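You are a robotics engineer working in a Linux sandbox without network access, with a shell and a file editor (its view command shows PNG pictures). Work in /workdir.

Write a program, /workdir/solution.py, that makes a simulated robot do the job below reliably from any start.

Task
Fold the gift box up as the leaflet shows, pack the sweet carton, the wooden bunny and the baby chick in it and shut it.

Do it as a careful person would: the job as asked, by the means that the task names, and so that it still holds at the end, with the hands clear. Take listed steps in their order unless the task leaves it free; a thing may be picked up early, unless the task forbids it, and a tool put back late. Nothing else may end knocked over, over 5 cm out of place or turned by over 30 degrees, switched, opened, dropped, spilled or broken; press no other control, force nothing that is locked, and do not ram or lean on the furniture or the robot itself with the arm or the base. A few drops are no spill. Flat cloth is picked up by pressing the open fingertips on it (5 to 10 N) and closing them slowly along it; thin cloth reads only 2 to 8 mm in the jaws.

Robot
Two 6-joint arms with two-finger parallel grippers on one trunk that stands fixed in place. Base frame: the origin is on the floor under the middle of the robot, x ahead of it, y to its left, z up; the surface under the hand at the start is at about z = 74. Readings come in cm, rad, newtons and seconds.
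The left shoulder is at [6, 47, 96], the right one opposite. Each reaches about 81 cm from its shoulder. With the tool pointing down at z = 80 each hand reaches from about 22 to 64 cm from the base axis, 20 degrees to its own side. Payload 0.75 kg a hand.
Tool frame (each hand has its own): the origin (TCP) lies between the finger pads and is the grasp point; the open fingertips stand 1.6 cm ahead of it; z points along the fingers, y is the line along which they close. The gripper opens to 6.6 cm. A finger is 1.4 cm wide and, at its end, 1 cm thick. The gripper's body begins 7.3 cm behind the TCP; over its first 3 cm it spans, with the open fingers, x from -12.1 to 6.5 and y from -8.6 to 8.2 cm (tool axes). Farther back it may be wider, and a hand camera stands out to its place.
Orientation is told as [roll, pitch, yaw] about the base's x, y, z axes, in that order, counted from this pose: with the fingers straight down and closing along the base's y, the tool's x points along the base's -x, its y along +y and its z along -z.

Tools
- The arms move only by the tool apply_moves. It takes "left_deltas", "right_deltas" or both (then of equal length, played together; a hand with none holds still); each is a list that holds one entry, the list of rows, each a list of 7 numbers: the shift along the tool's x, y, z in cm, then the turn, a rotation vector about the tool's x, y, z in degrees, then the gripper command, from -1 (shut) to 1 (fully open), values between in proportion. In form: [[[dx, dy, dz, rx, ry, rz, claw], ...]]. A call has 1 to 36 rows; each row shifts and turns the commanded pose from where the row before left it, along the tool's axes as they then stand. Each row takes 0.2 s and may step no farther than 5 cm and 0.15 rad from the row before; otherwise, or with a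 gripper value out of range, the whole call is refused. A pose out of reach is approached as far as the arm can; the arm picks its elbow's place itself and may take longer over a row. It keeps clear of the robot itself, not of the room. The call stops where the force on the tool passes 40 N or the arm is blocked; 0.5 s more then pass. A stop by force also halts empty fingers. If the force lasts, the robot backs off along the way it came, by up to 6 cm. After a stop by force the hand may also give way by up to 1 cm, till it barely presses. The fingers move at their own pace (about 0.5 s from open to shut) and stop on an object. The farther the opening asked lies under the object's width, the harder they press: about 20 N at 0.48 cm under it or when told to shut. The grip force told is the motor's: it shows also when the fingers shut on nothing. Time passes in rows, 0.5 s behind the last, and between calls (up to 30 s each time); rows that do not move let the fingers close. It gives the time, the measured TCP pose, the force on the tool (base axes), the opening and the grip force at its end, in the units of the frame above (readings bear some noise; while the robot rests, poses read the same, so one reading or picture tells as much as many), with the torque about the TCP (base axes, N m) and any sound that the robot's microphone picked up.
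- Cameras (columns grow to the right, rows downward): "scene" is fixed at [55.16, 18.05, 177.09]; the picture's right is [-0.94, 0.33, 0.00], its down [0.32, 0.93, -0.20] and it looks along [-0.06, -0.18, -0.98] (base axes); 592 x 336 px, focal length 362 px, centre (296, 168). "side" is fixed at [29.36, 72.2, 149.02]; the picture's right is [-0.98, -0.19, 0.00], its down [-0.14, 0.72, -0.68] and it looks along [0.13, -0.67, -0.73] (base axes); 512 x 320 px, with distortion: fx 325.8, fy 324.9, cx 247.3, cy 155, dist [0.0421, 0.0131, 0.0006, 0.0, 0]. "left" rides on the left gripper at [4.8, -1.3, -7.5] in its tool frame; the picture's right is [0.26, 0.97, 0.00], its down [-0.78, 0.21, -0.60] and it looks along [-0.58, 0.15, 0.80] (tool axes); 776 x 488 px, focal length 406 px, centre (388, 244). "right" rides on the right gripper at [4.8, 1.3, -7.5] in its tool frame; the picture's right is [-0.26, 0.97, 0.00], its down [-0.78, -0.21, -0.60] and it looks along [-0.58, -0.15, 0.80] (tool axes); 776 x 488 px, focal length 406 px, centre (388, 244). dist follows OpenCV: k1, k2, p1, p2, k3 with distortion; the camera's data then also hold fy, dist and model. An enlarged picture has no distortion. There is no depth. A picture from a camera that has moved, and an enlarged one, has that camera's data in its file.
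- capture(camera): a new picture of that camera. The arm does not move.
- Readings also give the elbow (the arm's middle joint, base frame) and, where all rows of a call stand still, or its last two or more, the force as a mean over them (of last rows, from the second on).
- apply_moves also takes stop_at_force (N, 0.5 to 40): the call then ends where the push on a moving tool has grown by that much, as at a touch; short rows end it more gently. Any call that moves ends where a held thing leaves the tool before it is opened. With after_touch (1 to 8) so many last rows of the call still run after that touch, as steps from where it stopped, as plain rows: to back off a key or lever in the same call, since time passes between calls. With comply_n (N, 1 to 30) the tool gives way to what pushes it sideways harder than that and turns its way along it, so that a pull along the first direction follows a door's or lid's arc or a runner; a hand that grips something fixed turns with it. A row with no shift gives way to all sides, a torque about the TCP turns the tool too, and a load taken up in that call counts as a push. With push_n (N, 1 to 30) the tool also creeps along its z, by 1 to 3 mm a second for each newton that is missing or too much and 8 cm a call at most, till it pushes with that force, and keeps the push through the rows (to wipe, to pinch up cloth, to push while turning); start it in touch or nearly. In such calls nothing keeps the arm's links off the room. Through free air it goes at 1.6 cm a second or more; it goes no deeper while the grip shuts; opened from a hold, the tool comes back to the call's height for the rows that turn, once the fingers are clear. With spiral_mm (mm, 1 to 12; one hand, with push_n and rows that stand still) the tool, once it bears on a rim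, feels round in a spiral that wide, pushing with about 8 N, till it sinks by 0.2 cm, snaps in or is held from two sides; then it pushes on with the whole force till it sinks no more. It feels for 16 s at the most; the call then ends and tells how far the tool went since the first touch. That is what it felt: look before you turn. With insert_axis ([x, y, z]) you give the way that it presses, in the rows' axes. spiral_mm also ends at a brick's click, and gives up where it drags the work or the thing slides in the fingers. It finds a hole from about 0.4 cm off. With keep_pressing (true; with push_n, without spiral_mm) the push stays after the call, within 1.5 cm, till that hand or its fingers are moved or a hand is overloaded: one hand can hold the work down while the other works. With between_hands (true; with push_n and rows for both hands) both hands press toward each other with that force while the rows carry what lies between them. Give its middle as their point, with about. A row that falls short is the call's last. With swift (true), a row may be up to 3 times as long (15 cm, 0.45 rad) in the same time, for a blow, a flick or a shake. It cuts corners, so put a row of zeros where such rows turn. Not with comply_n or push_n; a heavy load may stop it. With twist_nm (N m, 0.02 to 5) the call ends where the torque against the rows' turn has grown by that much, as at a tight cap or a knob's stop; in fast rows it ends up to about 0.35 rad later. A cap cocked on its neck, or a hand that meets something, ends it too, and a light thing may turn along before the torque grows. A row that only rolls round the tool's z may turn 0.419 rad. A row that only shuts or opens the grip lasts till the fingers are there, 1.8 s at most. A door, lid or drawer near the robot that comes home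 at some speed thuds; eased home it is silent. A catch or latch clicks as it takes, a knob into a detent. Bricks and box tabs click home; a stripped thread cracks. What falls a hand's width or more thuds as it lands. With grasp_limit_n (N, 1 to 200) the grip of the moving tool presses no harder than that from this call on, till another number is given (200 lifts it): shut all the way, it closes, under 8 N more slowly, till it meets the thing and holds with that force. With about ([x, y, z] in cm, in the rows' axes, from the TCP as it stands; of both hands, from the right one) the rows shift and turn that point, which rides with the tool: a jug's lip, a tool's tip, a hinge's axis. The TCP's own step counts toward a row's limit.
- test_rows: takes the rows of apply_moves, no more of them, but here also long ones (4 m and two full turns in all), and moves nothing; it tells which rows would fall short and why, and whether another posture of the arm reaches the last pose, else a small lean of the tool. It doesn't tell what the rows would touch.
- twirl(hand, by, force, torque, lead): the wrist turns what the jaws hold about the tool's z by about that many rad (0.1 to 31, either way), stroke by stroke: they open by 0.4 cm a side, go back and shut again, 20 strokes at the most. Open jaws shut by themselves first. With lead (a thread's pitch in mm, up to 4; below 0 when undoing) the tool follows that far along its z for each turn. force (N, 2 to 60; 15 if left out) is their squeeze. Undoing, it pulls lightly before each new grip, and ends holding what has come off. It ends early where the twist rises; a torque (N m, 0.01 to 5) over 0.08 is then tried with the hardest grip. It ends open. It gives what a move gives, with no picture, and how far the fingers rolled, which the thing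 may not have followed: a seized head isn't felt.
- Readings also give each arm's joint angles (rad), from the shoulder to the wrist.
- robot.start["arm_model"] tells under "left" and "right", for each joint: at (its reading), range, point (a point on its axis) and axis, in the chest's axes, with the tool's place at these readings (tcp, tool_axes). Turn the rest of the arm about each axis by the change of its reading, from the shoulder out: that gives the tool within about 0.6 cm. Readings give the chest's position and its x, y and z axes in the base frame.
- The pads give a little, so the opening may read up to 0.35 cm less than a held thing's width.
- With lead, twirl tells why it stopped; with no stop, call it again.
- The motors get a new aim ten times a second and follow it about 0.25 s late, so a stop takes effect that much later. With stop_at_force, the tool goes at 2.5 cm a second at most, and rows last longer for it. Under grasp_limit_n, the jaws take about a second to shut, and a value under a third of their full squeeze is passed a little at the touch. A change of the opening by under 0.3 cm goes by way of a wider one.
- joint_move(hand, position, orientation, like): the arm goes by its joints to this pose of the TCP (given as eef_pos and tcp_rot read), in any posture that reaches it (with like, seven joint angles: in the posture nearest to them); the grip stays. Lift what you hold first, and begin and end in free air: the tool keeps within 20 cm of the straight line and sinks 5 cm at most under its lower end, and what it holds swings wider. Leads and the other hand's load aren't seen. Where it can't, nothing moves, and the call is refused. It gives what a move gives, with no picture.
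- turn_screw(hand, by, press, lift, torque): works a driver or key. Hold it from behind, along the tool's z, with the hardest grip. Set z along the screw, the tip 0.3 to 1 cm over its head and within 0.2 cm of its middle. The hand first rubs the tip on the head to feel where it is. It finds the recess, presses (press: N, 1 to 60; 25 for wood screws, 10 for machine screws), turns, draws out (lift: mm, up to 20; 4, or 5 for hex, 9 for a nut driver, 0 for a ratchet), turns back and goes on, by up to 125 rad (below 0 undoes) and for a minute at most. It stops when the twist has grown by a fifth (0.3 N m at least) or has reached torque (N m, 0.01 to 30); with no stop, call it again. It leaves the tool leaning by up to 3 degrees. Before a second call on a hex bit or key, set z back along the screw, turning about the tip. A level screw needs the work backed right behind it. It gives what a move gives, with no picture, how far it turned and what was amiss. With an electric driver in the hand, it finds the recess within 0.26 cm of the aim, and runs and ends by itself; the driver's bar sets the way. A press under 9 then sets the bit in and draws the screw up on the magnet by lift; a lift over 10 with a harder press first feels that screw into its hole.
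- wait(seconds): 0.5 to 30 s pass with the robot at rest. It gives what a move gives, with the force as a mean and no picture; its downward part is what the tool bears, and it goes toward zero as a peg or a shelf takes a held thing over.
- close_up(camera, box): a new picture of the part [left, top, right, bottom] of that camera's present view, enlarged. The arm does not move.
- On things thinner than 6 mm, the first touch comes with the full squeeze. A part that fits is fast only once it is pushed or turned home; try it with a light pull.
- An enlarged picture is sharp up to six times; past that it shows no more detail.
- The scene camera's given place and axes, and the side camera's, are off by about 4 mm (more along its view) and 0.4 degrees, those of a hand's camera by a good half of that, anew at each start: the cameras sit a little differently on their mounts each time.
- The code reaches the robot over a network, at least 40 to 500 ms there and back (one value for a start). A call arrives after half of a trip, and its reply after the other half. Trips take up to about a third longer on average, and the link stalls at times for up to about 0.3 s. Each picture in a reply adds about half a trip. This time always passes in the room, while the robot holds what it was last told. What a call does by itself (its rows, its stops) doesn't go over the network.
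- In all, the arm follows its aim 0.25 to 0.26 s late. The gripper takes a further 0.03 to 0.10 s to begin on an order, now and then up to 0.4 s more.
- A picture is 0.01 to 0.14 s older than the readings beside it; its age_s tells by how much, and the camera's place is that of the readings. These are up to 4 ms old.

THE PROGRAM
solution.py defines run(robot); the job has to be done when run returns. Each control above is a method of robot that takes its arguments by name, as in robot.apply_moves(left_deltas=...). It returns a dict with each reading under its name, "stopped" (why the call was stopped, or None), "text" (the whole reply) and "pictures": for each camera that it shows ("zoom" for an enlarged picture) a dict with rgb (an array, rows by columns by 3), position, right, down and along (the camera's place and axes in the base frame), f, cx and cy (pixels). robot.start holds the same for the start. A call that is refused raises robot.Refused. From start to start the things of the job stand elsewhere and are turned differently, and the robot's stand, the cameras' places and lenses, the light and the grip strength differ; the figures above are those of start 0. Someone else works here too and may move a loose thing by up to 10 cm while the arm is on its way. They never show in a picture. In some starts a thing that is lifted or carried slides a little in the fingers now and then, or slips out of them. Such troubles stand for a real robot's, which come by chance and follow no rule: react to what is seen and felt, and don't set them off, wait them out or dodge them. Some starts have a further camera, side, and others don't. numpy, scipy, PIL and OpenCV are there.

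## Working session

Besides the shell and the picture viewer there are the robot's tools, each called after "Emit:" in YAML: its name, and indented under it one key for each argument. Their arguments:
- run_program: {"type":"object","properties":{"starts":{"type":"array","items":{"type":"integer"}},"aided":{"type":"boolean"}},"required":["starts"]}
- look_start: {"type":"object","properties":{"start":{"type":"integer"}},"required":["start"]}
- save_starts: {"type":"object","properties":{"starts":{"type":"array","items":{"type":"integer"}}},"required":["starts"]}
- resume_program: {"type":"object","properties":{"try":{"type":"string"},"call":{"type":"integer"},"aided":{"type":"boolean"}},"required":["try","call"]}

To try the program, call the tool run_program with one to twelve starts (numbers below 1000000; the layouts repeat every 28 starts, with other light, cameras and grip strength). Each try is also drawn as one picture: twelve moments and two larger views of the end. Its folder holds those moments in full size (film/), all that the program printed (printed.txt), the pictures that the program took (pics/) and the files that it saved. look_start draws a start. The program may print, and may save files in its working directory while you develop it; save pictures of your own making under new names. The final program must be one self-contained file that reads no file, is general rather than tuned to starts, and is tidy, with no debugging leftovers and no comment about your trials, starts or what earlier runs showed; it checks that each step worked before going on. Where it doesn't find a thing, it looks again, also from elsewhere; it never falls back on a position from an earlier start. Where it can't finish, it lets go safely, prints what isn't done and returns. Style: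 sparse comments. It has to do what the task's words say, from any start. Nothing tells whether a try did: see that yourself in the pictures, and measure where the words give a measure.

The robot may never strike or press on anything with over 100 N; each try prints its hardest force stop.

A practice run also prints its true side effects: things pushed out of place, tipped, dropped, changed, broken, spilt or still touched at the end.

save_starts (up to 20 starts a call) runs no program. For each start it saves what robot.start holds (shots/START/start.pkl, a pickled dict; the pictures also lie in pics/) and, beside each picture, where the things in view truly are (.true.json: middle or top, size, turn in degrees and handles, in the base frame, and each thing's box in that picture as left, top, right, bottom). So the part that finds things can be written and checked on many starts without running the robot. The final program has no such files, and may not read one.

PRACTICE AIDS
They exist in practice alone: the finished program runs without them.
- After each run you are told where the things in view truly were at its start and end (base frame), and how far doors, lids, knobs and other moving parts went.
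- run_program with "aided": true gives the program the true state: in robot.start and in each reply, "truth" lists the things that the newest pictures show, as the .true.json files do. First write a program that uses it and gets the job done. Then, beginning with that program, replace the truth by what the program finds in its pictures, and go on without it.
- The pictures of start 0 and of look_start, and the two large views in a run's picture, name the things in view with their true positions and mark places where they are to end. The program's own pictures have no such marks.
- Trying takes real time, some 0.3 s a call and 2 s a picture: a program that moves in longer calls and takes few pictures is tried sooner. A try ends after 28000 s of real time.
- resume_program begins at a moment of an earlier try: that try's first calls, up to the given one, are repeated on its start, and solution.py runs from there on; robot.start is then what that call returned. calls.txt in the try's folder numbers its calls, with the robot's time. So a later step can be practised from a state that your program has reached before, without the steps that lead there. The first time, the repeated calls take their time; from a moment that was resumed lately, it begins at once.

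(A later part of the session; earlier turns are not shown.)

Emit:
run_program:
  starts: [1003,13,24,3,30,1017]
  aided: true

```text
start 1003: the program ran to its end; ended at 210 s after 126 calls; force stops 0; side effects: gift box is still touched; picture: runs/079_start1003/film.png
truly, at the start (base frame, cm): gift box middle [37.1, 17.2, 74.1], turned -82.0 degrees; sweet carton middle [29.5, -20.2, 75.5], turned 84.0 degrees; gift box inside top [37.5, 17.3, 74.2], turned -82.0 degrees; wooden bunny middle [37.7, -20.7, 75.3], turned -6.0 degrees; baby chick middle [45.6, -22.0, 76.1], turned 84.0 degrees; gift tray middle [37.4, -21.1, 74.5], turned 84.0 degrees; gift box right front ear middle [30.5, 5.0, 74.1], turned to -0.0 degrees (shut 90.0, open 0.0); gift box front wall middle [28.8, 16.1, 74.1], turned to 0.0 degrees (shut 90.0, open 0.0); gift box right outer wall middle [38.8, 5.3, 74.1], turned to -0.0 degrees (shut 90.0, open 0.0); gift box right wall top middle [39.2, 2.1, 74.1], turned to 0.0 degrees (shut 90.0, open 0.0); gift box right inner wall middle [39.7, -1.1, 74.1], turned to 0.0 degrees (shut 90.0, open 0.0); gift box left front ear middle [27.4, 27.2, 74.1], turned to -0.0 degrees (shut 90.0, open 0.0); gift box right back ear middle [46.7, 7.3, 74.1], turned to 0.0 degrees (shut 90.0, open 0.0); gift box back wall middle [45.3, 18.4, 74.1], turned to -0.0 degrees (shut 90.0, open 0.0); gift box left outer wall middle [35.4, 29.2, 74.1], turned to -0.0 degrees (shut 90.0, open 0.0); gift box left wall top middle [34.9, 32.4, 74.1], turned to 0.0 degrees (shut 90.0, open 0.0)
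truly, at the end (base frame, cm): gift box middle [38.2, 16.5, 74.1], turned -90.0 degrees; sweet carton middle [29.5, -20.2, 75.5], turned 84.0 degrees; gift box inside top [38.6, 16.5, 74.2], turned -90.0 degrees; wooden bunny middle [37.7, -20.7, 75.3], turned -6.0 degrees; baby chick middle [45.6, -22.0, 76.1], turned 84.0 degrees; gift box right outer wall middle [38.1, 4.4, 74.1], turned to 0.1 degrees (shut 90.0, open 0.0); gift box right front ear middle [29.9, 5.4, 74.1], turned to 0.1 degrees (shut 90.0, open 0.0); gift box right wall top middle [38.1, 1.2, 74.1], turned to -0.0 degrees (shut 90.0, open 0.0); gift box front wall middle [29.9, 16.6, 74.1], turned to 0.1 degrees (shut 90.0, open 0.0); gift box right back ear middle [46.3, 5.3, 74.1], turned to 0.0 degrees (shut 90.0, open 0.0); gift box right inner wall middle [38.1, -2.0, 74.1], turned to -0.0 degrees (shut 90.0, open 0.0); gift box left lid wing middle [54.9, 26.9, 74.1], turned to 0.3 degrees (shut 90.0, open 0.0); gift box back wall middle [46.5, 16.5, 74.1], turned to -0.0 degrees (shut 90.0, open 0.0); gift box left back ear middle [46.4, 27.7, 74.1], turned to 0.4 degrees (shut 90.0, open 0.0); gift box tuck flap middle [62.7, 16.4, 74.1], turned to -0.2 degrees (shut 90.0, open 0.0); gift box lid middle [54.8, 16.4, 74.1], turned to 0.1 degrees (shut 90.0, open 0.0)
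truly, parts that move: gift box right front ear turns from 90 (shut) to 0 (open) degrees: -0 at the start, -0 to 0.1 on the way, 0.1 at the end; gift box front wall turns from 90 (shut) to 0 (open) degrees: 0 at the start, 0 to 0.1 on the way, 0.1 at the end; gift box right outer wall turns from 90 (shut) to 0 (open) degrees: -0 at the start, -0 to 0.1 on the way, 0.1 at the end; gift box right wall top turns from 90 (shut) to 0 (open) degrees: 0 at the start, 0 to 0 on the way, -0 at the end; gift box right inner wall turns from 90 (shut) to 0 (open) degrees: 0 at the start, 0 to 0 on the way, -0 at the end; gift box left front ear turns from 90 (shut) to 0 (open) degrees: -0 at the start, -0 to -0 on the way, -0 at the end; gift box right back ear turns from 90 (shut) to 0 (open) degrees: 0 at the start, 0 to 0 on the way, 0 at the end; gift box back wall turns from 90 (shut) to 0 (open) degrees: -0 at the start, -0.1 to 0.2 on the way, -0 at the end

start 13: the program ran to its end; ended at 233 s after 126 calls; force stops 0; side effects: gift box is still touched; picture: runs/079_start13/film.png
truly, at the start (base frame, cm): gift box middle [33.5, 16.0, 74.1], turned -76.0 degrees; sweet carton middle [29.9, -26.0, 75.5], turned 126.0 degrees; gift box inside top [33.9, 16.1, 74.2], turned -76.0 degrees; wooden bunny middle [36.3, -20.8, 75.3], turned 36.0 degrees; baby chick middle [43.0, -16.4, 76.1], turned 126.0 degrees; gift box right outer wall middle [36.3, 4.2, 74.1], turned to -0.0 degrees (shut 90.0, open 0.0); gift box front wall middle [25.4, 14.0, 74.1], turned to 0.0 degrees (shut 90.0, open 0.0); gift box right front ear middle [28.2, 3.2, 74.1], turned to -0.0 degrees (shut 90.0, open 0.0); gift box back wall middle [41.6, 17.9, 74.1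], turned to -0.0 degrees (shut 90.0, open 0.0); gift box right wall top middle [37.1, 1.1, 74.1], turned to 0.0 degrees (shut 90.0, open 0.0); gift box right back ear middle [44.1, 7.0, 74.1], turned to 0.0 degrees (shut 90.0, open 0.0); gift box right inner wall middle [37.8, -2.0, 74.1], turned to 0.0 degrees (shut 90.0, open 0.0); gift box left outer wall middle [30.6, 27.7, 74.1], turned to -0.0 degrees (shut 90.0, open 0.0); gift box left front ear middle [22.9, 24.9, 74.1], turned to -0.0 degrees (shut 90.0, open 0.0); gift box left back ear middle [38.8, 28.8, 74.1], turned to 0.0 degrees (shut 90.0, open 0.0); gift box lid middle [49.6, 19.9, 74.1], turned to -0.0 degrees (shut 90.0, open 0.0)
truly, at the end (base frame, cm): gift box middle [34.6, 15.0, 74.1], turned -87.0 degrees; sweet carton middle [29.9, -26.0, 75.5], turned 126.0 degrees; gift box inside top [35.0, 15.0, 74.2], turned -87.0 degrees; wooden bunny middle [36.3, -20.8, 75.3], turned 36.0 degrees; baby chick middle [43.0, -16.4, 76.1], turned 126.0 degrees; gift box right outer wall middle [35.3, 2.9, 74.1], turned to 0.1 degrees (shut 90.0, open 0.0); gift box front wall middle [26.3, 14.5, 74.1], turned to 0.1 degrees (shut 90.0, open 0.0); gift box right front ear middle [27.0, 3.4, 74.1], turned to 0.1 degrees (shut 90.0, open 0.0); gift box right wall top middle [35.4, -0.3, 74.1], turned to -0.0 degrees (shut 90.0, open 0.0); gift box left lid wing middle [50.7, 26.3, 74.9], turned to 0.7 degrees (shut 90.0, open 0.0); gift box back wall middle [43.0, 15.4, 74.4], turned to 4.8 degrees (shut 90.0, open 0.0); gift box right back ear middle [43.4, 4.2, 74.3], turned to 0.0 degrees (shut 90.0, open 0.0); gift box right inner wall middle [35.6, -3.5, 74.1], turned to -0.0 degrees (shut 90.0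, open 0.0); gift box tuck flap middle [59.1, 16.3, 75.3], turned to 0.6 degrees (shut 90.0, open 0.0); gift box left back ear middle [42.2, 26.6, 74.3], turned to 0.0 degrees (shut 90.0, open 0.0); gift box lid middle [51.2, 15.8, 74.9], turned to -1.9 degrees (shut 90.0, open 0.0)
truly, parts that move: gift box right outer wall turns from 90 (shut) to 0 (open) degrees: -0 at the start, -0 to 0.2 on the way, 0.1 at the end; gift box front wall turns from 90 (shut) to 0 (open) degrees: 0 at the start, 0 to 1.7 on the way, 0.1 at the end; gift box right front ear turns from 90 (shut) to 0 (open) degrees: -0 at the start, -0 to 0.1 on the way, 0.1 at the end; gift box back wall turns from 90 (shut) to 0 (open) degrees: -0 at the start, -0.1 to 19.7 on the way, 4.8 at the end; gift box right wall top turns from 90 (shut) to 0 (open) degrees: 0 at the start, 0 to 0 on the way, -0 at the end; gift box right back ear turns from 90 (shut) to 0 (open) degrees: 0 at the start, 0 to 0 on the way, 0 at the end; gift box right inner wall turns from 90 (shut) to 0 (open) degrees: 0 at the start, 0 to 0 on the way, -0 at the end; gift box left outer wall turns from 90 (shut) to 0 (open) degrees: -0 at the start, -0 to -0 on the way, 0 at the end

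start 24: the program ran to its end; ended at 229 s after 127 calls; force stops 0; side effects: gift box is still touched; picture: runs/079_start24/film.png
truly, at the start (base frame, cm): gift box middle [36.8, 11.9, 74.1], turned -114.0 degrees; sweet carton middle [58.1, -22.1, 75.5], turned -98.0 degrees; gift box inside top [37.2, 11.8, 74.2], turned -114.0 degrees; wooden bunny middle [49.9, -21.4, 75.3], turned 172.0 degrees; baby chick middle [42.0, -19.9, 76.1], turned -98.0 degrees; gift box right inner wall middle [29.3, -5.0, 74.1], turned to 0.0 degrees (shut 90.0, open 0.0); gift box right wall top middle [30.6, -2.1, 74.1], turned to 0.0 degrees (shut 90.0, open 0.0); gift box right front ear middle [24.8, 5.0, 74.1], turned to -0.0 degrees (shut 90.0, open 0.0); gift box right outer wall middle [31.9, 0.9, 74.1], turned to -0.0 degrees (shut 90.0, open 0.0); gift box right back ear middle [39.7, -1.6, 74.1], turned to 0.0 degrees (shut 90.0, open 0.0); gift box front wall middle [29.2, 15.3, 74.1], turned to 0.0 degrees (shut 90.0, open 0.0); gift box right lid wing middle [47.8, -4.4, 74.1], turned to 0.0 degrees (shut 90.0, open 0.0); gift tray middle [50.2, -21.0, 74.5], turned -98.0 degrees; gift box back wall middle [44.4, 8.5, 74.1], turned to -0.0 degrees (shut 90.0, open 0.0); gift box left front ear middle [33.8, 25.5, 74.1], turned to -0.0 degrees (shut 90.0, open 0.0); gift box left outer wall middle [41.7, 23.0, 74.1], turned to -0.0 degrees (shut 90.0, open 0.0)
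truly, at the end (base frame, cm): gift box middle [37.0, 10.7, 74.1], turned -125.0 degrees; sweet carton middle [58.1, -22.1, 75.5], turned -98.0 degrees; gift box inside top [37.3, 10.5, 74.2], turned -125.0 degrees; wooden bunny middle [49.9, -21.4, 75.3], turned 172.0 degrees; baby chick middle [42.0, -19.9, 76.1], turned -98.0 degrees; gift box right outer wall middle [30.1, 0.8, 74.1], turned to 0.0 degrees (shut 90.0, open 0.0); gift box front wall middle [30.1, 15.4, 74.1], turned to 0.2 degrees (shut 90.0, open 0.0); gift box right front ear middle [23.9, 6.1, 74.1], turned to 0.1 degrees (shut 90.0, open 0.0); gift box right wall top middle [28.3, -1.9, 74.1], turned to -0.0 degrees (shut 90.0, open 0.0); gift box back wall middle [43.9, 6.0, 74.2], turned to 1.0 degrees (shut 90.0, open 0.0); gift box right back ear middle [37.4, -3.1, 74.1], turned to 0.0 degrees (shut 90.0, open 0.0); gift box left lid wing middle [56.7, 9.9, 74.2], turned to 1.2 degrees (shut 90.0, open 0.0); gift box right inner wall middle [26.5, -4.5, 74.1], turned to -0.0 degrees (shut 90.0, open 0.0); box leaflet middle [74.4, 18.5, 87.3], turned -91.0 degrees; gift box left back ear middle [50.1, 15.3, 74.1], turned to 0.0 degrees (shut 90.0, open 0.0); gift box lid middle [50.6, 1.3, 74.2], turned to -1.3 degrees (shut 90.0, open 0.0)
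truly, parts that move: gift box right inner wall turns from 90 (shut) to 0 (open) degrees: 0 at the start, 0 to 0 on the way, -0 at the end; gift box right wall top turns from 90 (shut) to 0 (open) degrees: 0 at the start, 0 to 0 on the way, -0 at the end; gift box right front ear turns from 90 (shut) to 0 (open) degrees: -0 at the start, -0 to 0.1 on the way, 0.1 at the end; gift box right outer wall turns from 90 (shut) to 0 (open) degrees: -0 at the start, -0 to 0.1 on the way, 0 at the end; gift box right back ear turns from 90 (shut) to 0 (open) degrees: 0 at the start, 0 to 0 on the way, 0 at the end; gift box front wall turns from 90 (shut) to 0 (open) degrees: 0 at the start, 0 to 0.2 on the way, 0.2 at the end; gift box right lid wing turns from 90 (shut) to 0 (open) degrees: 0 at the start, 0 to 0 on the way, 0 at the end; gift box back wall turns from 90 (shut) to 0 (open) degrees: -0 at the start, -0 to 13.3 on the way, 1 at the end

start 3: the program ran to its end; ended at 220 s after 122 calls; force stops 0; side effects: gift box is still touched; picture: runs/079_start3/film.png
truly, at the start (base frame, cm): gift box middle [32.3, 2.9, 74.1], turned -105.0 degrees; sweet carton middle [41.2, -26.6, 75.5], turned 18.0 degrees; gift box inside top [32.7, 2.8, 74.2], turned -105.0 degrees; wooden bunny middle [44.2, -34.3, 75.3], turned -72.0 degrees; baby chick middle [46.3, -42.0, 76.1], turned 18.0 degrees; gift box right outer wall middle [29.2, -8.8, 74.1], turned to -0.0 degrees (shut 90.0, open 0.0); gift box front wall middle [24.3, 5.0, 74.1], turned to 0.0 degrees (shut 90.0, open 0.0); gift box right wall top middle [28.4, -12.0, 74.1], turned to 0.0 degrees (shut 90.0, open 0.0); gift box back wall middle [40.4, 0.7, 74.1], turned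 to -0.0 degrees (shut 90.0, open 0.0); gift box right back ear middle [37.3, -10.1, 74.1], turned to 0.0 degrees (shut 90.0, open 0.0); gift box right inner wall middle [27.5, -15.0, 74.1], turned to 0.0 degrees (shut 90.0, open 0.0); gift box left front ear middle [27.3, 15.8, 74.1], turned to -0.0 degrees (shut 90.0, open 0.0); gift box left outer wall middle [35.4, 14.5, 74.1], turned to -0.0 degrees (shut 90.0, open 0.0); gift box left back ear middle [43.1, 11.5, 74.1], turned to 0.0 degrees (shut 90.0, open 0.0); gift box lid middle [48.3, -1.4, 74.1], turned to -0.0 degrees (shut 90.0, open 0.0); gift box right lid wing middle [45.7, -11.6, 74.1], turned to 0.0 degrees (shut 90.0, open 0.0)
truly, at the end (base frame, cm): gift box middle [33.0, 3.3, 74.1], turned -99.0 degrees; sweet carton middle [41.2, -26.6, 75.5], turned 18.0 degrees; gift box inside top [33.4, 3.3, 74.2], turned -99.0 degrees; wooden bunny middle [44.2, -34.3, 75.3], turned -72.0 degrees; baby chick middle [46.3, -42.0, 76.1], turned 18.0 degrees; gift box left outer wall middle [34.9, 15.3, 74.1], turned to 0.0 degrees (shut 90.0, open 0.0); gift box front wall middle [24.8, 4.6, 74.1], turned to 0.3 degrees (shut 90.0, open 0.0); gift box left front ear middle [26.7, 15.7, 74.1], turned to 0.1 degrees (shut 90.0, open 0.0); gift box left wall top middle [35.4, 18.5, 74.1], turned to -0.0 degrees (shut 90.0, open 0.0); gift box right lid wing middle [47.8, -9.7, 74.9], turned to 0.9 degrees (shut 90.0, open 0.0); gift box back wall middle [41.2, 2.0, 74.3], turned to 4.5 degrees (shut 90.0, open 0.0); gift box left back ear middle [42.8, 13.1, 74.3], turned to 0.0 degrees (shut 90.0, open 0.0); gift box left inner wall middle [35.9, 21.6, 74.1], turned to -0.0 degrees (shut 90.0, open 0.0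); gift box tuck flap middle [57.1, -0.6, 75.4], turned to 0.1 degrees (shut 90.0, open 0.0); gift box lid middle [49.3, 0.7, 74.9], turned to -1.1 degrees (shut 90.0, open 0.0); gift box right back ear middle [39.3, -9.0, 74.3], turned to -0.0 degrees (shut 90.0, open 0.0)
truly, parts that move: gift box right outer wall turns from 90 (shut) to 0 (open) degrees: -0 at the start, -0 to -0 on the way, 0 at the end; gift box front wall turns from 90 (shut) to 0 (open) degrees: 0 at the start, 0 to 1.1 on the way, 0.3 at the end; gift box right wall top turns from 90 (shut) to 0 (open) degrees: 0 at the start, 0 to 0 on the way, 0 at the end; gift box back wall turns from 90 (shut) to 0 (open) degrees: -0 at the start, -0.1 to 20.3 on the way, 4.5 at the end; gift box right back ear turns from 90 (shut) to 0 (open) degrees: 0 at the start, 0 to 0 on the way, -0 at the end; gift box right inner wall turns from 90 (shut) to 0 (open) degrees: 0 at the start, 0 to 0 on the way, 0 at the end; gift box left front ear turns from 90 (shut) to 0 (open) degrees: -0 at the start, -0 to 0.1 on the way, 0.1 at the end; gift box left outer wall turns from 90 (shut) to 0 (open) degrees: -0 at the start, -0 to 0.1 on the way, 0 at the end

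start 30: the program ran to its end; ended at 216 s after 120 calls; force stops 0; side effects: gift box is still touched; picture: runs/079_start30/film.png
truly, at the start (base frame, cm): gift box middle [28.3, 2.4, 74.1], turned -115.0 degrees; sweet carton middle [41.9, -26.7, 75.5], turned -64.0 degrees; gift box inside top [28.6, 2.2, 74.2], turned -115.0 degrees; wooden bunny middle [34.7, -30.7, 75.3], turned -154.0 degrees; baby chick middle [27.3, -33.9, 76.1], turned -64.0 degrees; gift box back wall middle [35.8, -1.2, 74.1], turned to -0.0 degrees (shut 90.0, open 0.0); gift box left back ear middle [40.4, 9.0, 74.1], turned to 0.0 degrees (shut 90.0, open 0.0); gift box lid middle [43.2, -4.7, 74.1], turned to -0.0 degrees (shut 90.0, open 0.0); gift box left outer wall middle [33.4, 13.4, 74.1], turned to -0.0 degrees (shut 90.0, open 0.0); gift box left lid wing middle [47.8, 4.8, 74.1], turned to 0.0 degrees (shut 90.0, open 0.0); gift box right back ear middle [30.9, -11.2, 74.1], turned to 0.0 degrees (shut 90.0, open 0.0); gift box left wall top middle [34.8, 16.3, 74.1], turned to 0.0 degrees (shut 90.0, open 0.0); gift box front wall middle [20.7, 6.0, 74.1], turned to 0.0 degrees (shut 90.0, open 0.0); gift box right outer wall middle [23.1, -8.5, 74.1], turned to -0.0 degrees (shut 90.0, open 0.0); gift box right lid wing middle [38.9, -14.2, 74.1], turned to 0.0 degrees (shut 90.0, open 0.0); gift box tuck flap middle [50.4, -8.1, 74.1], turned to -0.0 degrees (shut 90.0, open 0.0)
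truly, at the end (base frame, cm): gift box middle [28.8, 2.7, 74.1], turned -111.0 degrees; sweet carton middle [41.9, -26.7, 75.5], turned -64.0 degrees; gift box inside top [29.2, 2.5, 74.2], turned -111.0 degrees; wooden bunny middle [34.7, -30.7, 75.3], turned -154.0 degrees; baby chick middle [27.3, -33.9, 76.1], turned -64.0 degrees; gift box left outer wall middle [33.1, 14.0, 74.1], turned to 0.0 degrees (shut 90.0, open 0.0); gift box front wall middle [21.0, 5.6, 74.1], turned to 0.2 degrees (shut 90.0, open 0.0); gift box left front ear middle [25.1, 16.0, 74.1], turned to 0.1 degrees (shut 90.0, open 0.0); gift box left wall top middle [34.3, 17.0, 74.1], turned to -0.0 degrees (shut 90.0, open 0.0); gift box back wall middle [36.6, -0.3, 74.1], turned to -0.0 degrees (shut 90.0, open 0.0); gift box left back ear middle [40.4, 10.2, 74.1], turned to 0.0 degrees (shut 90.0, open 0.0); gift box right lid wing middle [40.7, -13.1, 74.1], turned to 0.1 degrees (shut 90.0, open 0.0); gift box left inner wall middle [35.4, 19.9, 74.1], turned to -0.0 degrees (shut 90.0, open 0.0); gift box tuck flap middle [51.7, -6.1, 74.1], turned to -0.0 degrees (shut 90.0, open 0.0); gift box right back ear middle [32.5, -10.7, 74.1], turned to -0.0 degrees (shut 90.0, open 0.0); gift box lid middle [44.3, -3.3, 74.1], turned to 0.0 degrees (shut 90.0, open 0.0)
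truly, parts that move: gift box back wall turns from 90 (shut) to 0 (open) degrees: -0 at the start, -0.1 to 12.8 on the way, -0 at the end; gift box left back ear turns from 90 (shut) to 0 (open) degrees: 0 at the start, 0 to 0 on the way, 0 at the end; gift box lid turns from 90 (shut) to 0 (open) degrees: -0 at the start, -1.5 to 9.1 on the way, 0 at the end; gift box left outer wall turns from 90 (shut) to 0 (open) degrees: -0 at the start, -0 to 0.1 on the way, 0 at the end; gift box left lid wing turns from 90 (shut) to 0 (open) degrees: 0 at the start, 0 to 0 on the way, 0 at the end; gift box right back ear turns from 90 (shut) to 0 (open) degrees: 0 at the start, 0 to 0 on the way, -0 at the end; gift box left wall top turns from 90 (shut) to 0 (open) degrees: 0 at the start, 0 to 0 on the way, -0 at the end; gift box front wall turns from 90 (shut) to 0 (open) degrees: 0 at the start, 0 to 1.4 on the way, 0.2 at the end

start 1017: the program ran to its end; ended at 247 s after 140 calls; force stops 1, the hardest at 40 N; side effects: gift box is still touched; picture: runs/079_start1017/film.png
truly, at the start (base frame, cm): gift box middle [35.7, 10.9, 74.1], turned -107.0 degrees; sweet carton middle [51.1, -23.3, 75.5], turned -4.0 degrees; gift box inside top [36.1, 10.8, 74.2], turned -107.0 degrees; wooden bunny middle [50.9, -31.5, 75.3], turned -94.0 degrees; baby chick middle [49.9, -39.4, 76.1], turned -4.0 degrees; gift box right front ear middle [24.6, 2.7, 74.1], turned to -0.0 degrees (shut 90.0, open 0.0); gift box right outer wall middle [32.1, -0.7, 74.1], turned to -0.0 degrees (shut 90.0, open 0.0); gift box right wall top middle [31.1, -3.7, 74.1], turned to 0.0 degrees (shut 90.0, open 0.0); gift box front wall middle [27.8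, 13.4, 74.1], turned to 0.0 degrees (shut 90.0, open 0.0); gift box right inner wall middle [30.2, -6.8, 74.1], turned to 0.0 degrees (shut 90.0, open 0.0); gift box right back ear middle [40.2, -2.2, 74.1], turned to 0.0 degrees (shut 90.0, open 0.0); gift tray middle [50.5, -31.2, 74.5], turned -4.0 degrees; gift box back wall middle [43.7, 8.4, 74.1], turned to -0.0 degrees (shut 90.0, open 0.0); gift box left front ear middle [31.3, 24.0, 74.1], turned to -0.0 degrees (shut 90.0, open 0.0); gift box left outer wall middle [39.3, 22.4, 74.1], turned to -0.0 degrees (shut 90.0, open 0.0); gift box right lid wing middle [48.5, -4.1, 74.1], turned to 0.0 degrees (shut 90.0, open 0.0)
truly, at the end (base frame, cm): gift box middle [36.0, 10.7, 74.1], turned -111.0 degrees; sweet carton middle [51.1, -23.3, 75.5], turned -4.0 degrees; gift box inside top [36.4, 10.6, 74.2], turned -111.0 degrees; wooden bunny middle [50.9, -31.5, 75.3], turned -94.0 degrees; baby chick middle [49.9, -39.4, 76.1], turned -4.0 degrees; gift box front wall middle [28.2, 13.6, 74.1], turned to 0.2 degrees (shut 90.0, open 0.0); gift box right outer wall middle [31.7, -0.6, 74.1], turned to 0.1 degrees (shut 90.0, open 0.0); gift box back wall middle [43.8, 7.8, 74.1], turned to 0.4 degrees (shut 90.0, open 0.0); gift box right front ear middle [24.4, 3.1, 74.1], turned to 0.0 degrees (shut 90.0, open 0.0); gift box left lid wing middle [55.3, 14.7, 74.2], turned to 0.2 degrees (shut 90.0, open 0.0); gift box right wall top middle [30.6, -3.6, 74.1], turned to -0.0 degrees (shut 90.0, open 0.0); gift box right back ear middle [39.7, -2.6, 74.1], turned to 0.0 degrees (shut 90.0, open 0.0); gift box left outer wall middle [40.2, 22.0, 74.1], turned to 0.3 degrees (shut 90.0, open 0.0); gift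 box left front ear middle [32.3, 24.1, 74.1], turned to 0.2 degrees (shut 90.0, open 0.0); gift box right inner wall middle [29.5, -6.6, 74.1], turned to -0.0 degrees (shut 90.0, open 0.0); gift box left back ear middle [47.6, 18.3, 74.1], turned to 0.0 degrees (shut 90.0, open 0.0)
truly, parts that move: gift box right front ear turns from 90 (shut) to 0 (open) degrees: -0 at the start, -0 to -0 on the way, 0 at the end; gift box right outer wall turns from 90 (shut) to 0 (open) degrees: -0 at the start, -0 to 0.1 on the way, 0.1 at the end; gift box right wall top turns from 90 (shut) to 0 (open) degrees: 0 at the start, 0 to 0 on the way, -0 at the end; gift box front wall turns from 90 (shut) to 0 (open) degrees: 0 at the start, 0 to 0.2 on the way, 0.2 at the end; gift box right inner wall turns from 90 (shut) to 0 (open) degrees: 0 at the start, 0 to 0 on the way, -0 at the end; gift box right back ear turns from 90 (shut) to 0 (open) degrees: 0 at the start, 0 to 0 on the way, 0 at the end; gift box back wall turns from 90 (shut) to 0 (open) degrees: -0 at the start, -0 to 12.9 on the way, 0.4 at the end; gift box left front ear turns from 90 (shut) to 0 (open) degrees: -0 at the start, -0 to 0.2 on the way, 0.2 at the end
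```

```bash
cd /workdir; for d in runs/079_*; do echo $d; cat $d/log.txt | cut -c1-200; done
```

```text
runs/079_start1003
cal [36.7 17.2  7.9] [37.1 17.2  8. ] ['bunny', 'carton', 'chick'] l+0.9[14.] [-1.1  6.7 79.2 46. ] -> box(36.7 17.3 8)
 P5.5 tw1 m0.7/-0.0 c8 -0/0 y-2.0 m0.8/0.0 | -0/0 y-2.0 m0.7/-0.3 | 0/0 y-3.0 m0.8/-0.2 | -0/0 y-3.0 -0/0 y-3.0 | end -0/0 y-3.0
 P3.0 tw0 m0.8/0.2 c4 -0/0 y0.0 m0.6/-0.1 | 0/0 y0.0 m0.7/0.1 | 0/0 y0.0 0/0 y0.0 | end 0/0 y0.0
 P4.6 tw0 m0.7/0.1 c4 -0/0 y-1.0 m0.7/0.0 | -0/0 y-1.0 m0.7/0.1 | -0/0 y-1.0 -0/0 y-1.0 | end -0/0 y-1.0
 P4.2 tw1 m0.7/0.1 c4 -0/0 y-1.0 m0.7/-0.0 | 0/0 y-1.0 m0.9/-0.1 | -0/0 y-2.0 m0.9/0.0 | -0/0 y-2.0 -0/0 y-2.0 | end -0/0 y-2.0
 P3.0 tw1 m0.7/0.1 c4 -0/0 y0.0 m0.7/0.1 | -0/0 y0.0 m0.8/-0.2 | 0/0 y-1.0 m0.8/-0.1 | 0/0 y-1.0 0/0 y-1.0 | end 0/0 y-1.0
 P4.2 tw1 m0.7/0.0 c4 -0/0 y-1.0 m0.7/0.0 | -0/0 y-1.0 m0.8/-0.2 | -0/0 y-1.0 m0.8/-0.2 | -0/0 y-1.0 -0/0 y-1.0 | -0/0 y-1.0 -0/0 y-1.0 | end -0/0 y-1.0
DONE
126 210s cpu23
runs/079_start1017
cal [ 36.  11. -17.] [ 35.7  10.9 -17. ] ['bunny', 'carton', 'chick'] l+0.7[32.5] [-1.   2.2 55.1 35.2] -> box(36.0 11.1 -17)
 P3.0 tw1 m-0.5/0.0 c7 0/-0 y0.0 m-0.6/-0.1 | 0/-0 y-1.0 m-0.2/-0.3 | 13/9 y-1.0 m-0.2/-0.4 | 13/9 y-1.0 13/9 y-1.0 | end 0/0 y-1.0
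 P5.5 tw1 m-0.2/0.3  [STOP 71 stopped in row 5 (right hand): the force on the tool passed its limit ]FAILED stopped in row 5 (right hand): the force on the to -> 
 P3.0 tw0 m-0.6/-0.0 c8 0/-0 y0.0 m-0.6/-0.0 | 12/9 y0.0 m-0.7/-0.0 | 12/10 y0.0 12/10 y0.0 | end 0/-0 y0.0
 P4.6 tw0 m-0.6/-0.0 c7 0/-0 y-1.0 m-0.7/-0.1 | 13/9 y-1.0 m-0.7/-0.1 | 13/10 y-1.0 13/10 y-1.0 | end 0/0 y-1.0
 P4.2 tw1 m-0.6/-0.0 c6 0/0 y-1.0 m-0.7/-0.3 | 0/0 y-1.0 m0.2/-0.3 | 13/9 y-1.0 m0.2/-0.2 | 13/9 y-1.0 13/9 y-1.0 | end 0/-0 y-1.0
 P4.2 tw1 m-0.6/-0.1 c4 0/-0 y0.0 m-0.6/-0.1 | 0/-0 y-1.0 m0.0/-0.4 | 12/9 y-1.0 m0.1/-0.4 | 0/-0 y-1.0 0/-0 y-1.0 | 0/-0 y-1.0 0/-0 y-1.0 | end 0/-0 y-1.0
DONE
140 247s cpu25
runs/079_start13
cal [33.5 16.3 14.2] [33.5 16.  14. ] ['bunny', 'carton', 'chick'] l+1.2[14.] [-1.  5. 70. 47.] -> box(33.5 16.3 14)
 P5.5 tw1 m0.6/0.0 c5 0/0 y-2.0 m0.6/0.1 | 0/0 y-2.0 m0.8/-0.1 | 12/9 y-3.0 m0.8/-0.0 | 12/9 y-3.0 12/9 y-3.0 | end 0/-0 y-3.0
 P3.0 tw0 m0.6/0.1 c8 0/-0 y0.0 m0.5/0.1 | 12/10 y-1.0 m0.6/0.1 | 12/10 y-1.0 -0/0 y-1.0 | end -0/0 y-1.0
 P4.6 tw0 m0.6/0.1 c4 -0/0 y0.0 m0.6/0.1 | 12/10 y-2.0 m0.6/0.1 | 13/10 y-2.0 13/10 y-2.0 | end -0/0 y-2.0
 P4.2 tw1 m0.5/0.1 c4 0/-0 y-1.0 m0.6/0.1 | -0/-0 y-1.0 m0.6/-0.0 | 11/9 y-2.0 m0.7/0.1 | 11/9 y-2.0 11/9 y-2.0 | end 0/-0 y-2.0
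 P3.0 tw1 m0.5/0.1 c4 -0/0 y0.0 m0.5/0.1 | -0/0 y0.0 m0.8/0.0 | 11/9 y-1.0 m0.7/0.0 | 11/9 y-1.0 11/9 y-1.0 | end -0/0 y-1.0
 P4.2 tw1 m0.4/0.1 c4 -0/0 y0.0 m0.5/0.0 | -0/0 y0.0 m0.8/-0.1 | 12/9 y-1.0 m0.8/-0.0 | 20/12 y-2.0 20/12 y-2.0 | 5/-2 y-2.0 5/-2 y-2.0 | end 5/-2 y-2.0
DONE
126 233s cpu23
runs/079_start24
cal [ 37.1  12.  -23.5] [ 36.8  11.9 -24. ] ['carton', 'bunny', 'chick'] l+0.5 r+-9.9[38.] [-1.1  4.9 67.5 47.7] -> box(37.1 12.0 -24)
 P3.0 tw0 m-0.3/0.0 c7 0/-0 y0.0 m-0.3/0.0 | 13/9 y-1.0 m-0.3/-0.0 | 13/10 y-1.0 13/10 y-1.0 | end 1/-1 y-1.0
 P4.6 tw0 m-0.4/-0.0 c4 0/-0 y0.0 m-0.4/-0.0 | 1/-1 y-1.0 m-0.4/-0.0 | 1/-1 y-1.0 1/-1 y-1.0 | end 1/-1 y-1.0
 P4.2 tw1 m-0.4/-0.0 c7 0/-1 y-1.0 m-0.4/-0.0 | 0/-1 y-1.0 m0.4/-0.0 | 13/10 y-2.0 m0.4/-0.0 | 13/10 y-2.0 13/10 y-2.0 | end 0/-0 y-2.0
 P3.0 tw1 m-0.3/0.1 c5 0/-0 y-1.0 m-0.4/0.1 | 0/-0 y-1.0 m0.1/-0.1 | 13/10 y-1.0 m0.1/-0.1 | 13/10 y-1.0 13/10 y-1.0 | end 0/-0 y-1.0
 P5.5 tw1 m-0.4/-0.0 c4 0/-0 y-1.0 m-0.5/-0.1 | 0/-0 y-2.0 m0.5/-0.1 | 0/-1 y-4.0 m0.6/-0.0 | 0/-1 y-4.0 0/-1 y-4.0 | end 0/-1 y-4.0
 P4.6 tw0 m-0.5/0.0 c4 0/-0 y0.0 m-0.5/-0.0 | 1/-1 y-2.0 m-0.5/0.0 | 1/-1 y-2.0 1/-1 y-2.0 | 1/-1 y-2.0 1/-1 y-2.0 | end 1/-1 y-2.0
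DONE
127 228s cpu25
runs/079_start3
cal [ 32.    2.7 -15.1] [ 32.3   2.9 -15. ] ['chick', 'bunny', 'carton'] l+0.3 r+0.8[22.4] [-0.9  5.  70.1 47.6] -> box(32.0 2.7 -15)
 P5.5 tw1 m-0.4/0.1 c5 -0/-0 y0.0 m-0.4/0.0 | -0/-0 y0.0 m-0.8/0.1 | 12/9 y1.0 m-0.7/0.0 | 12/9 y1.0 12/9 y1.0 | end -0/0 y2.0
 P3.0 tw0 m-0.5/-0.1 c4 -0/-0 y0.0 m-0.4/-0.0 | 1/-1 y0.0 m-0.4/-0.1 | 1/-1 y0.0 1/-1 y0.0 | end 1/-1 y0.0
 P4.6 tw0 m-0.4/-0.0 c4 1/-1 y1.0 m-0.4/-0.0 | 13/10 y1.0 m-0.4/-0.0 | 13/10 y1.0 13/10 y1.0 | end 0/-0 y1.0
 P4.2 tw1 m-0.4/-0.0 c4 0/-0 y1.0 m-0.4/-0.0 | 0/-0 y1.0 m-0.8/0.2 | 12/8 y1.0 m-0.7/0.1 | 12/8 y1.0 12/8 y1.0 | end -0/0 y1.0
 P3.0 tw1 m-0.4/-0.0 c4 -0/0 y1.0 m-0.3/-0.0 | -0/0 y1.0 m-0.7/0.1 | 0/-0 y1.0 m-0.7/0.1 | 0/-0 y1.0 0/-0 y1.0 | end 0/-0 y1.0
 P4.2 tw1 m-0.4/0.1 c4 0/-0 y0.0 m-0.4/0.0 | -0/-0 y0.0 m-0.7/0.1 | 12/9 y0.0 m-0.7/0.1 | 20/12 y1.0 20/12 y1.0 | 4/-1 y1.0 4/-1 y1.0 | end 4/-1 y1.0
DONE
122 219s cpu26
runs/079_start30
cal [ 27.7   2.5 -25.2] [ 28.3   2.4 -25. ] ['bunny', 'carton', 'chick'] l+0.4 r+1.3[14.] [-1.  5. 70. 47.] -> box(27.7 2.5 -25)
 P4.6 tw0 m-0.3/0.1 c5 -0/-0 y0.0 m-0.4/0.0 | 1/-2 y1.0 m-0.5/0.0 | 1/-1 y1.0 1/-1 y1.0 | end 1/-1 y1.0
 P4.2 tw1 m-0.4/0.0 c4 1/-1 y0.0 m-0.4/0.0 | 1/-1 y0.0 m-0.8/0.2 | 12/8 y0.0 m-0.7/0.1 | 12/8 y1.0 12/8 y1.0 | end -0/-0 y1.0
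 P3.0 tw1 m-0.6/-0.1 c4 0/-0 y0.0 m-0.6/-0.0 | -0/-0 y0.0 m-0.8/0.1 | 0/-0 y0.0 m-0.7/0.1 | 0/-0 y0.0 0/-0 y0.0 | end 0/-0 y0.0
 P5.5 tw1 m-0.4/-0.0 c4 0/0 y0.0 m-0.3/-0.0 | 0/0 y0.0 m-0.7/0.2 | 12/8 y1.0 m-0.7/0.0 | 12/8 y1.0 12/8 y1.0 | end -0/0 y1.0
 P3.0 tw0 m-0.4/-0.0 c4 -0/0 y0.0 m-0.4/-0.0 | 0/-0 y0.0 m-0.4/-0.0 | 0/-0 y0.0 0/-0 y0.0 | end 0/-0 y0.0
 P4.6 tw0 m-0.5/-0.0 c4 0/-0 y0.0 m-0.3/0.0 | 13/9 y1.0 m-0.4/-0.0 | -0/0 y1.0 -0/0 y1.0 | -0/0 y1.0 -0/0 y1.0 | end -0/0 y1.0
DONE
120 216s cpu25
```

```bash
cd /workdir; ls; wc -l m_*.py dev.py; cat mk
```

```text
__pycache__
c1.py
cal1.pkl
dev.py
e1.py
e9.py
ed.py
ex1.py
f1.py
f1.txt
f2.txt
fake.py
g1.py
g2.py
g3.py
idx.pkl
idx.py
lay.py
lay2.py
lg
lib0.py
m_box.py
m_cal.py
m_core.py
m_job.py
m_motion.py
m_plan.py
m_room.py
m_task.py
m_track.py
m_vision.py
mk
off.py
old
p9.py
pics
runs
sheet.py
shots
snap
solution.py
st.py
start0
t1.py
t2.py
t3.py
t4.py
t5.py
t6.py
t_gift.py
t_survey.py
tc.py
tune.py
tv.pkl
tv.py
tw.py
v
vw.py
wb.py
wb2.py
wb3.py
why.py
   144 m_box.py
   214 m_cal.py
   173 m_core.py
   243 m_job.py
   190 m_motion.py
   114 m_plan.py
    86 m_room.py
   500 m_task.py
   239 m_track.py
   266 m_vision.py
   135 dev.py
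  2304 total
#!/bin/bash
# mk CLASS MINUTES [probe starts]
cat > /workdir/solution.py <<F
import sys;sys.path.insert(0,'/workdir')
from dev import *
LIMIT[0]=$(( $(date +%s) + $2 * 60 ))
if START in [$3]: PROBE.append(1)
def run(robot): go(robot,$1)
F
```

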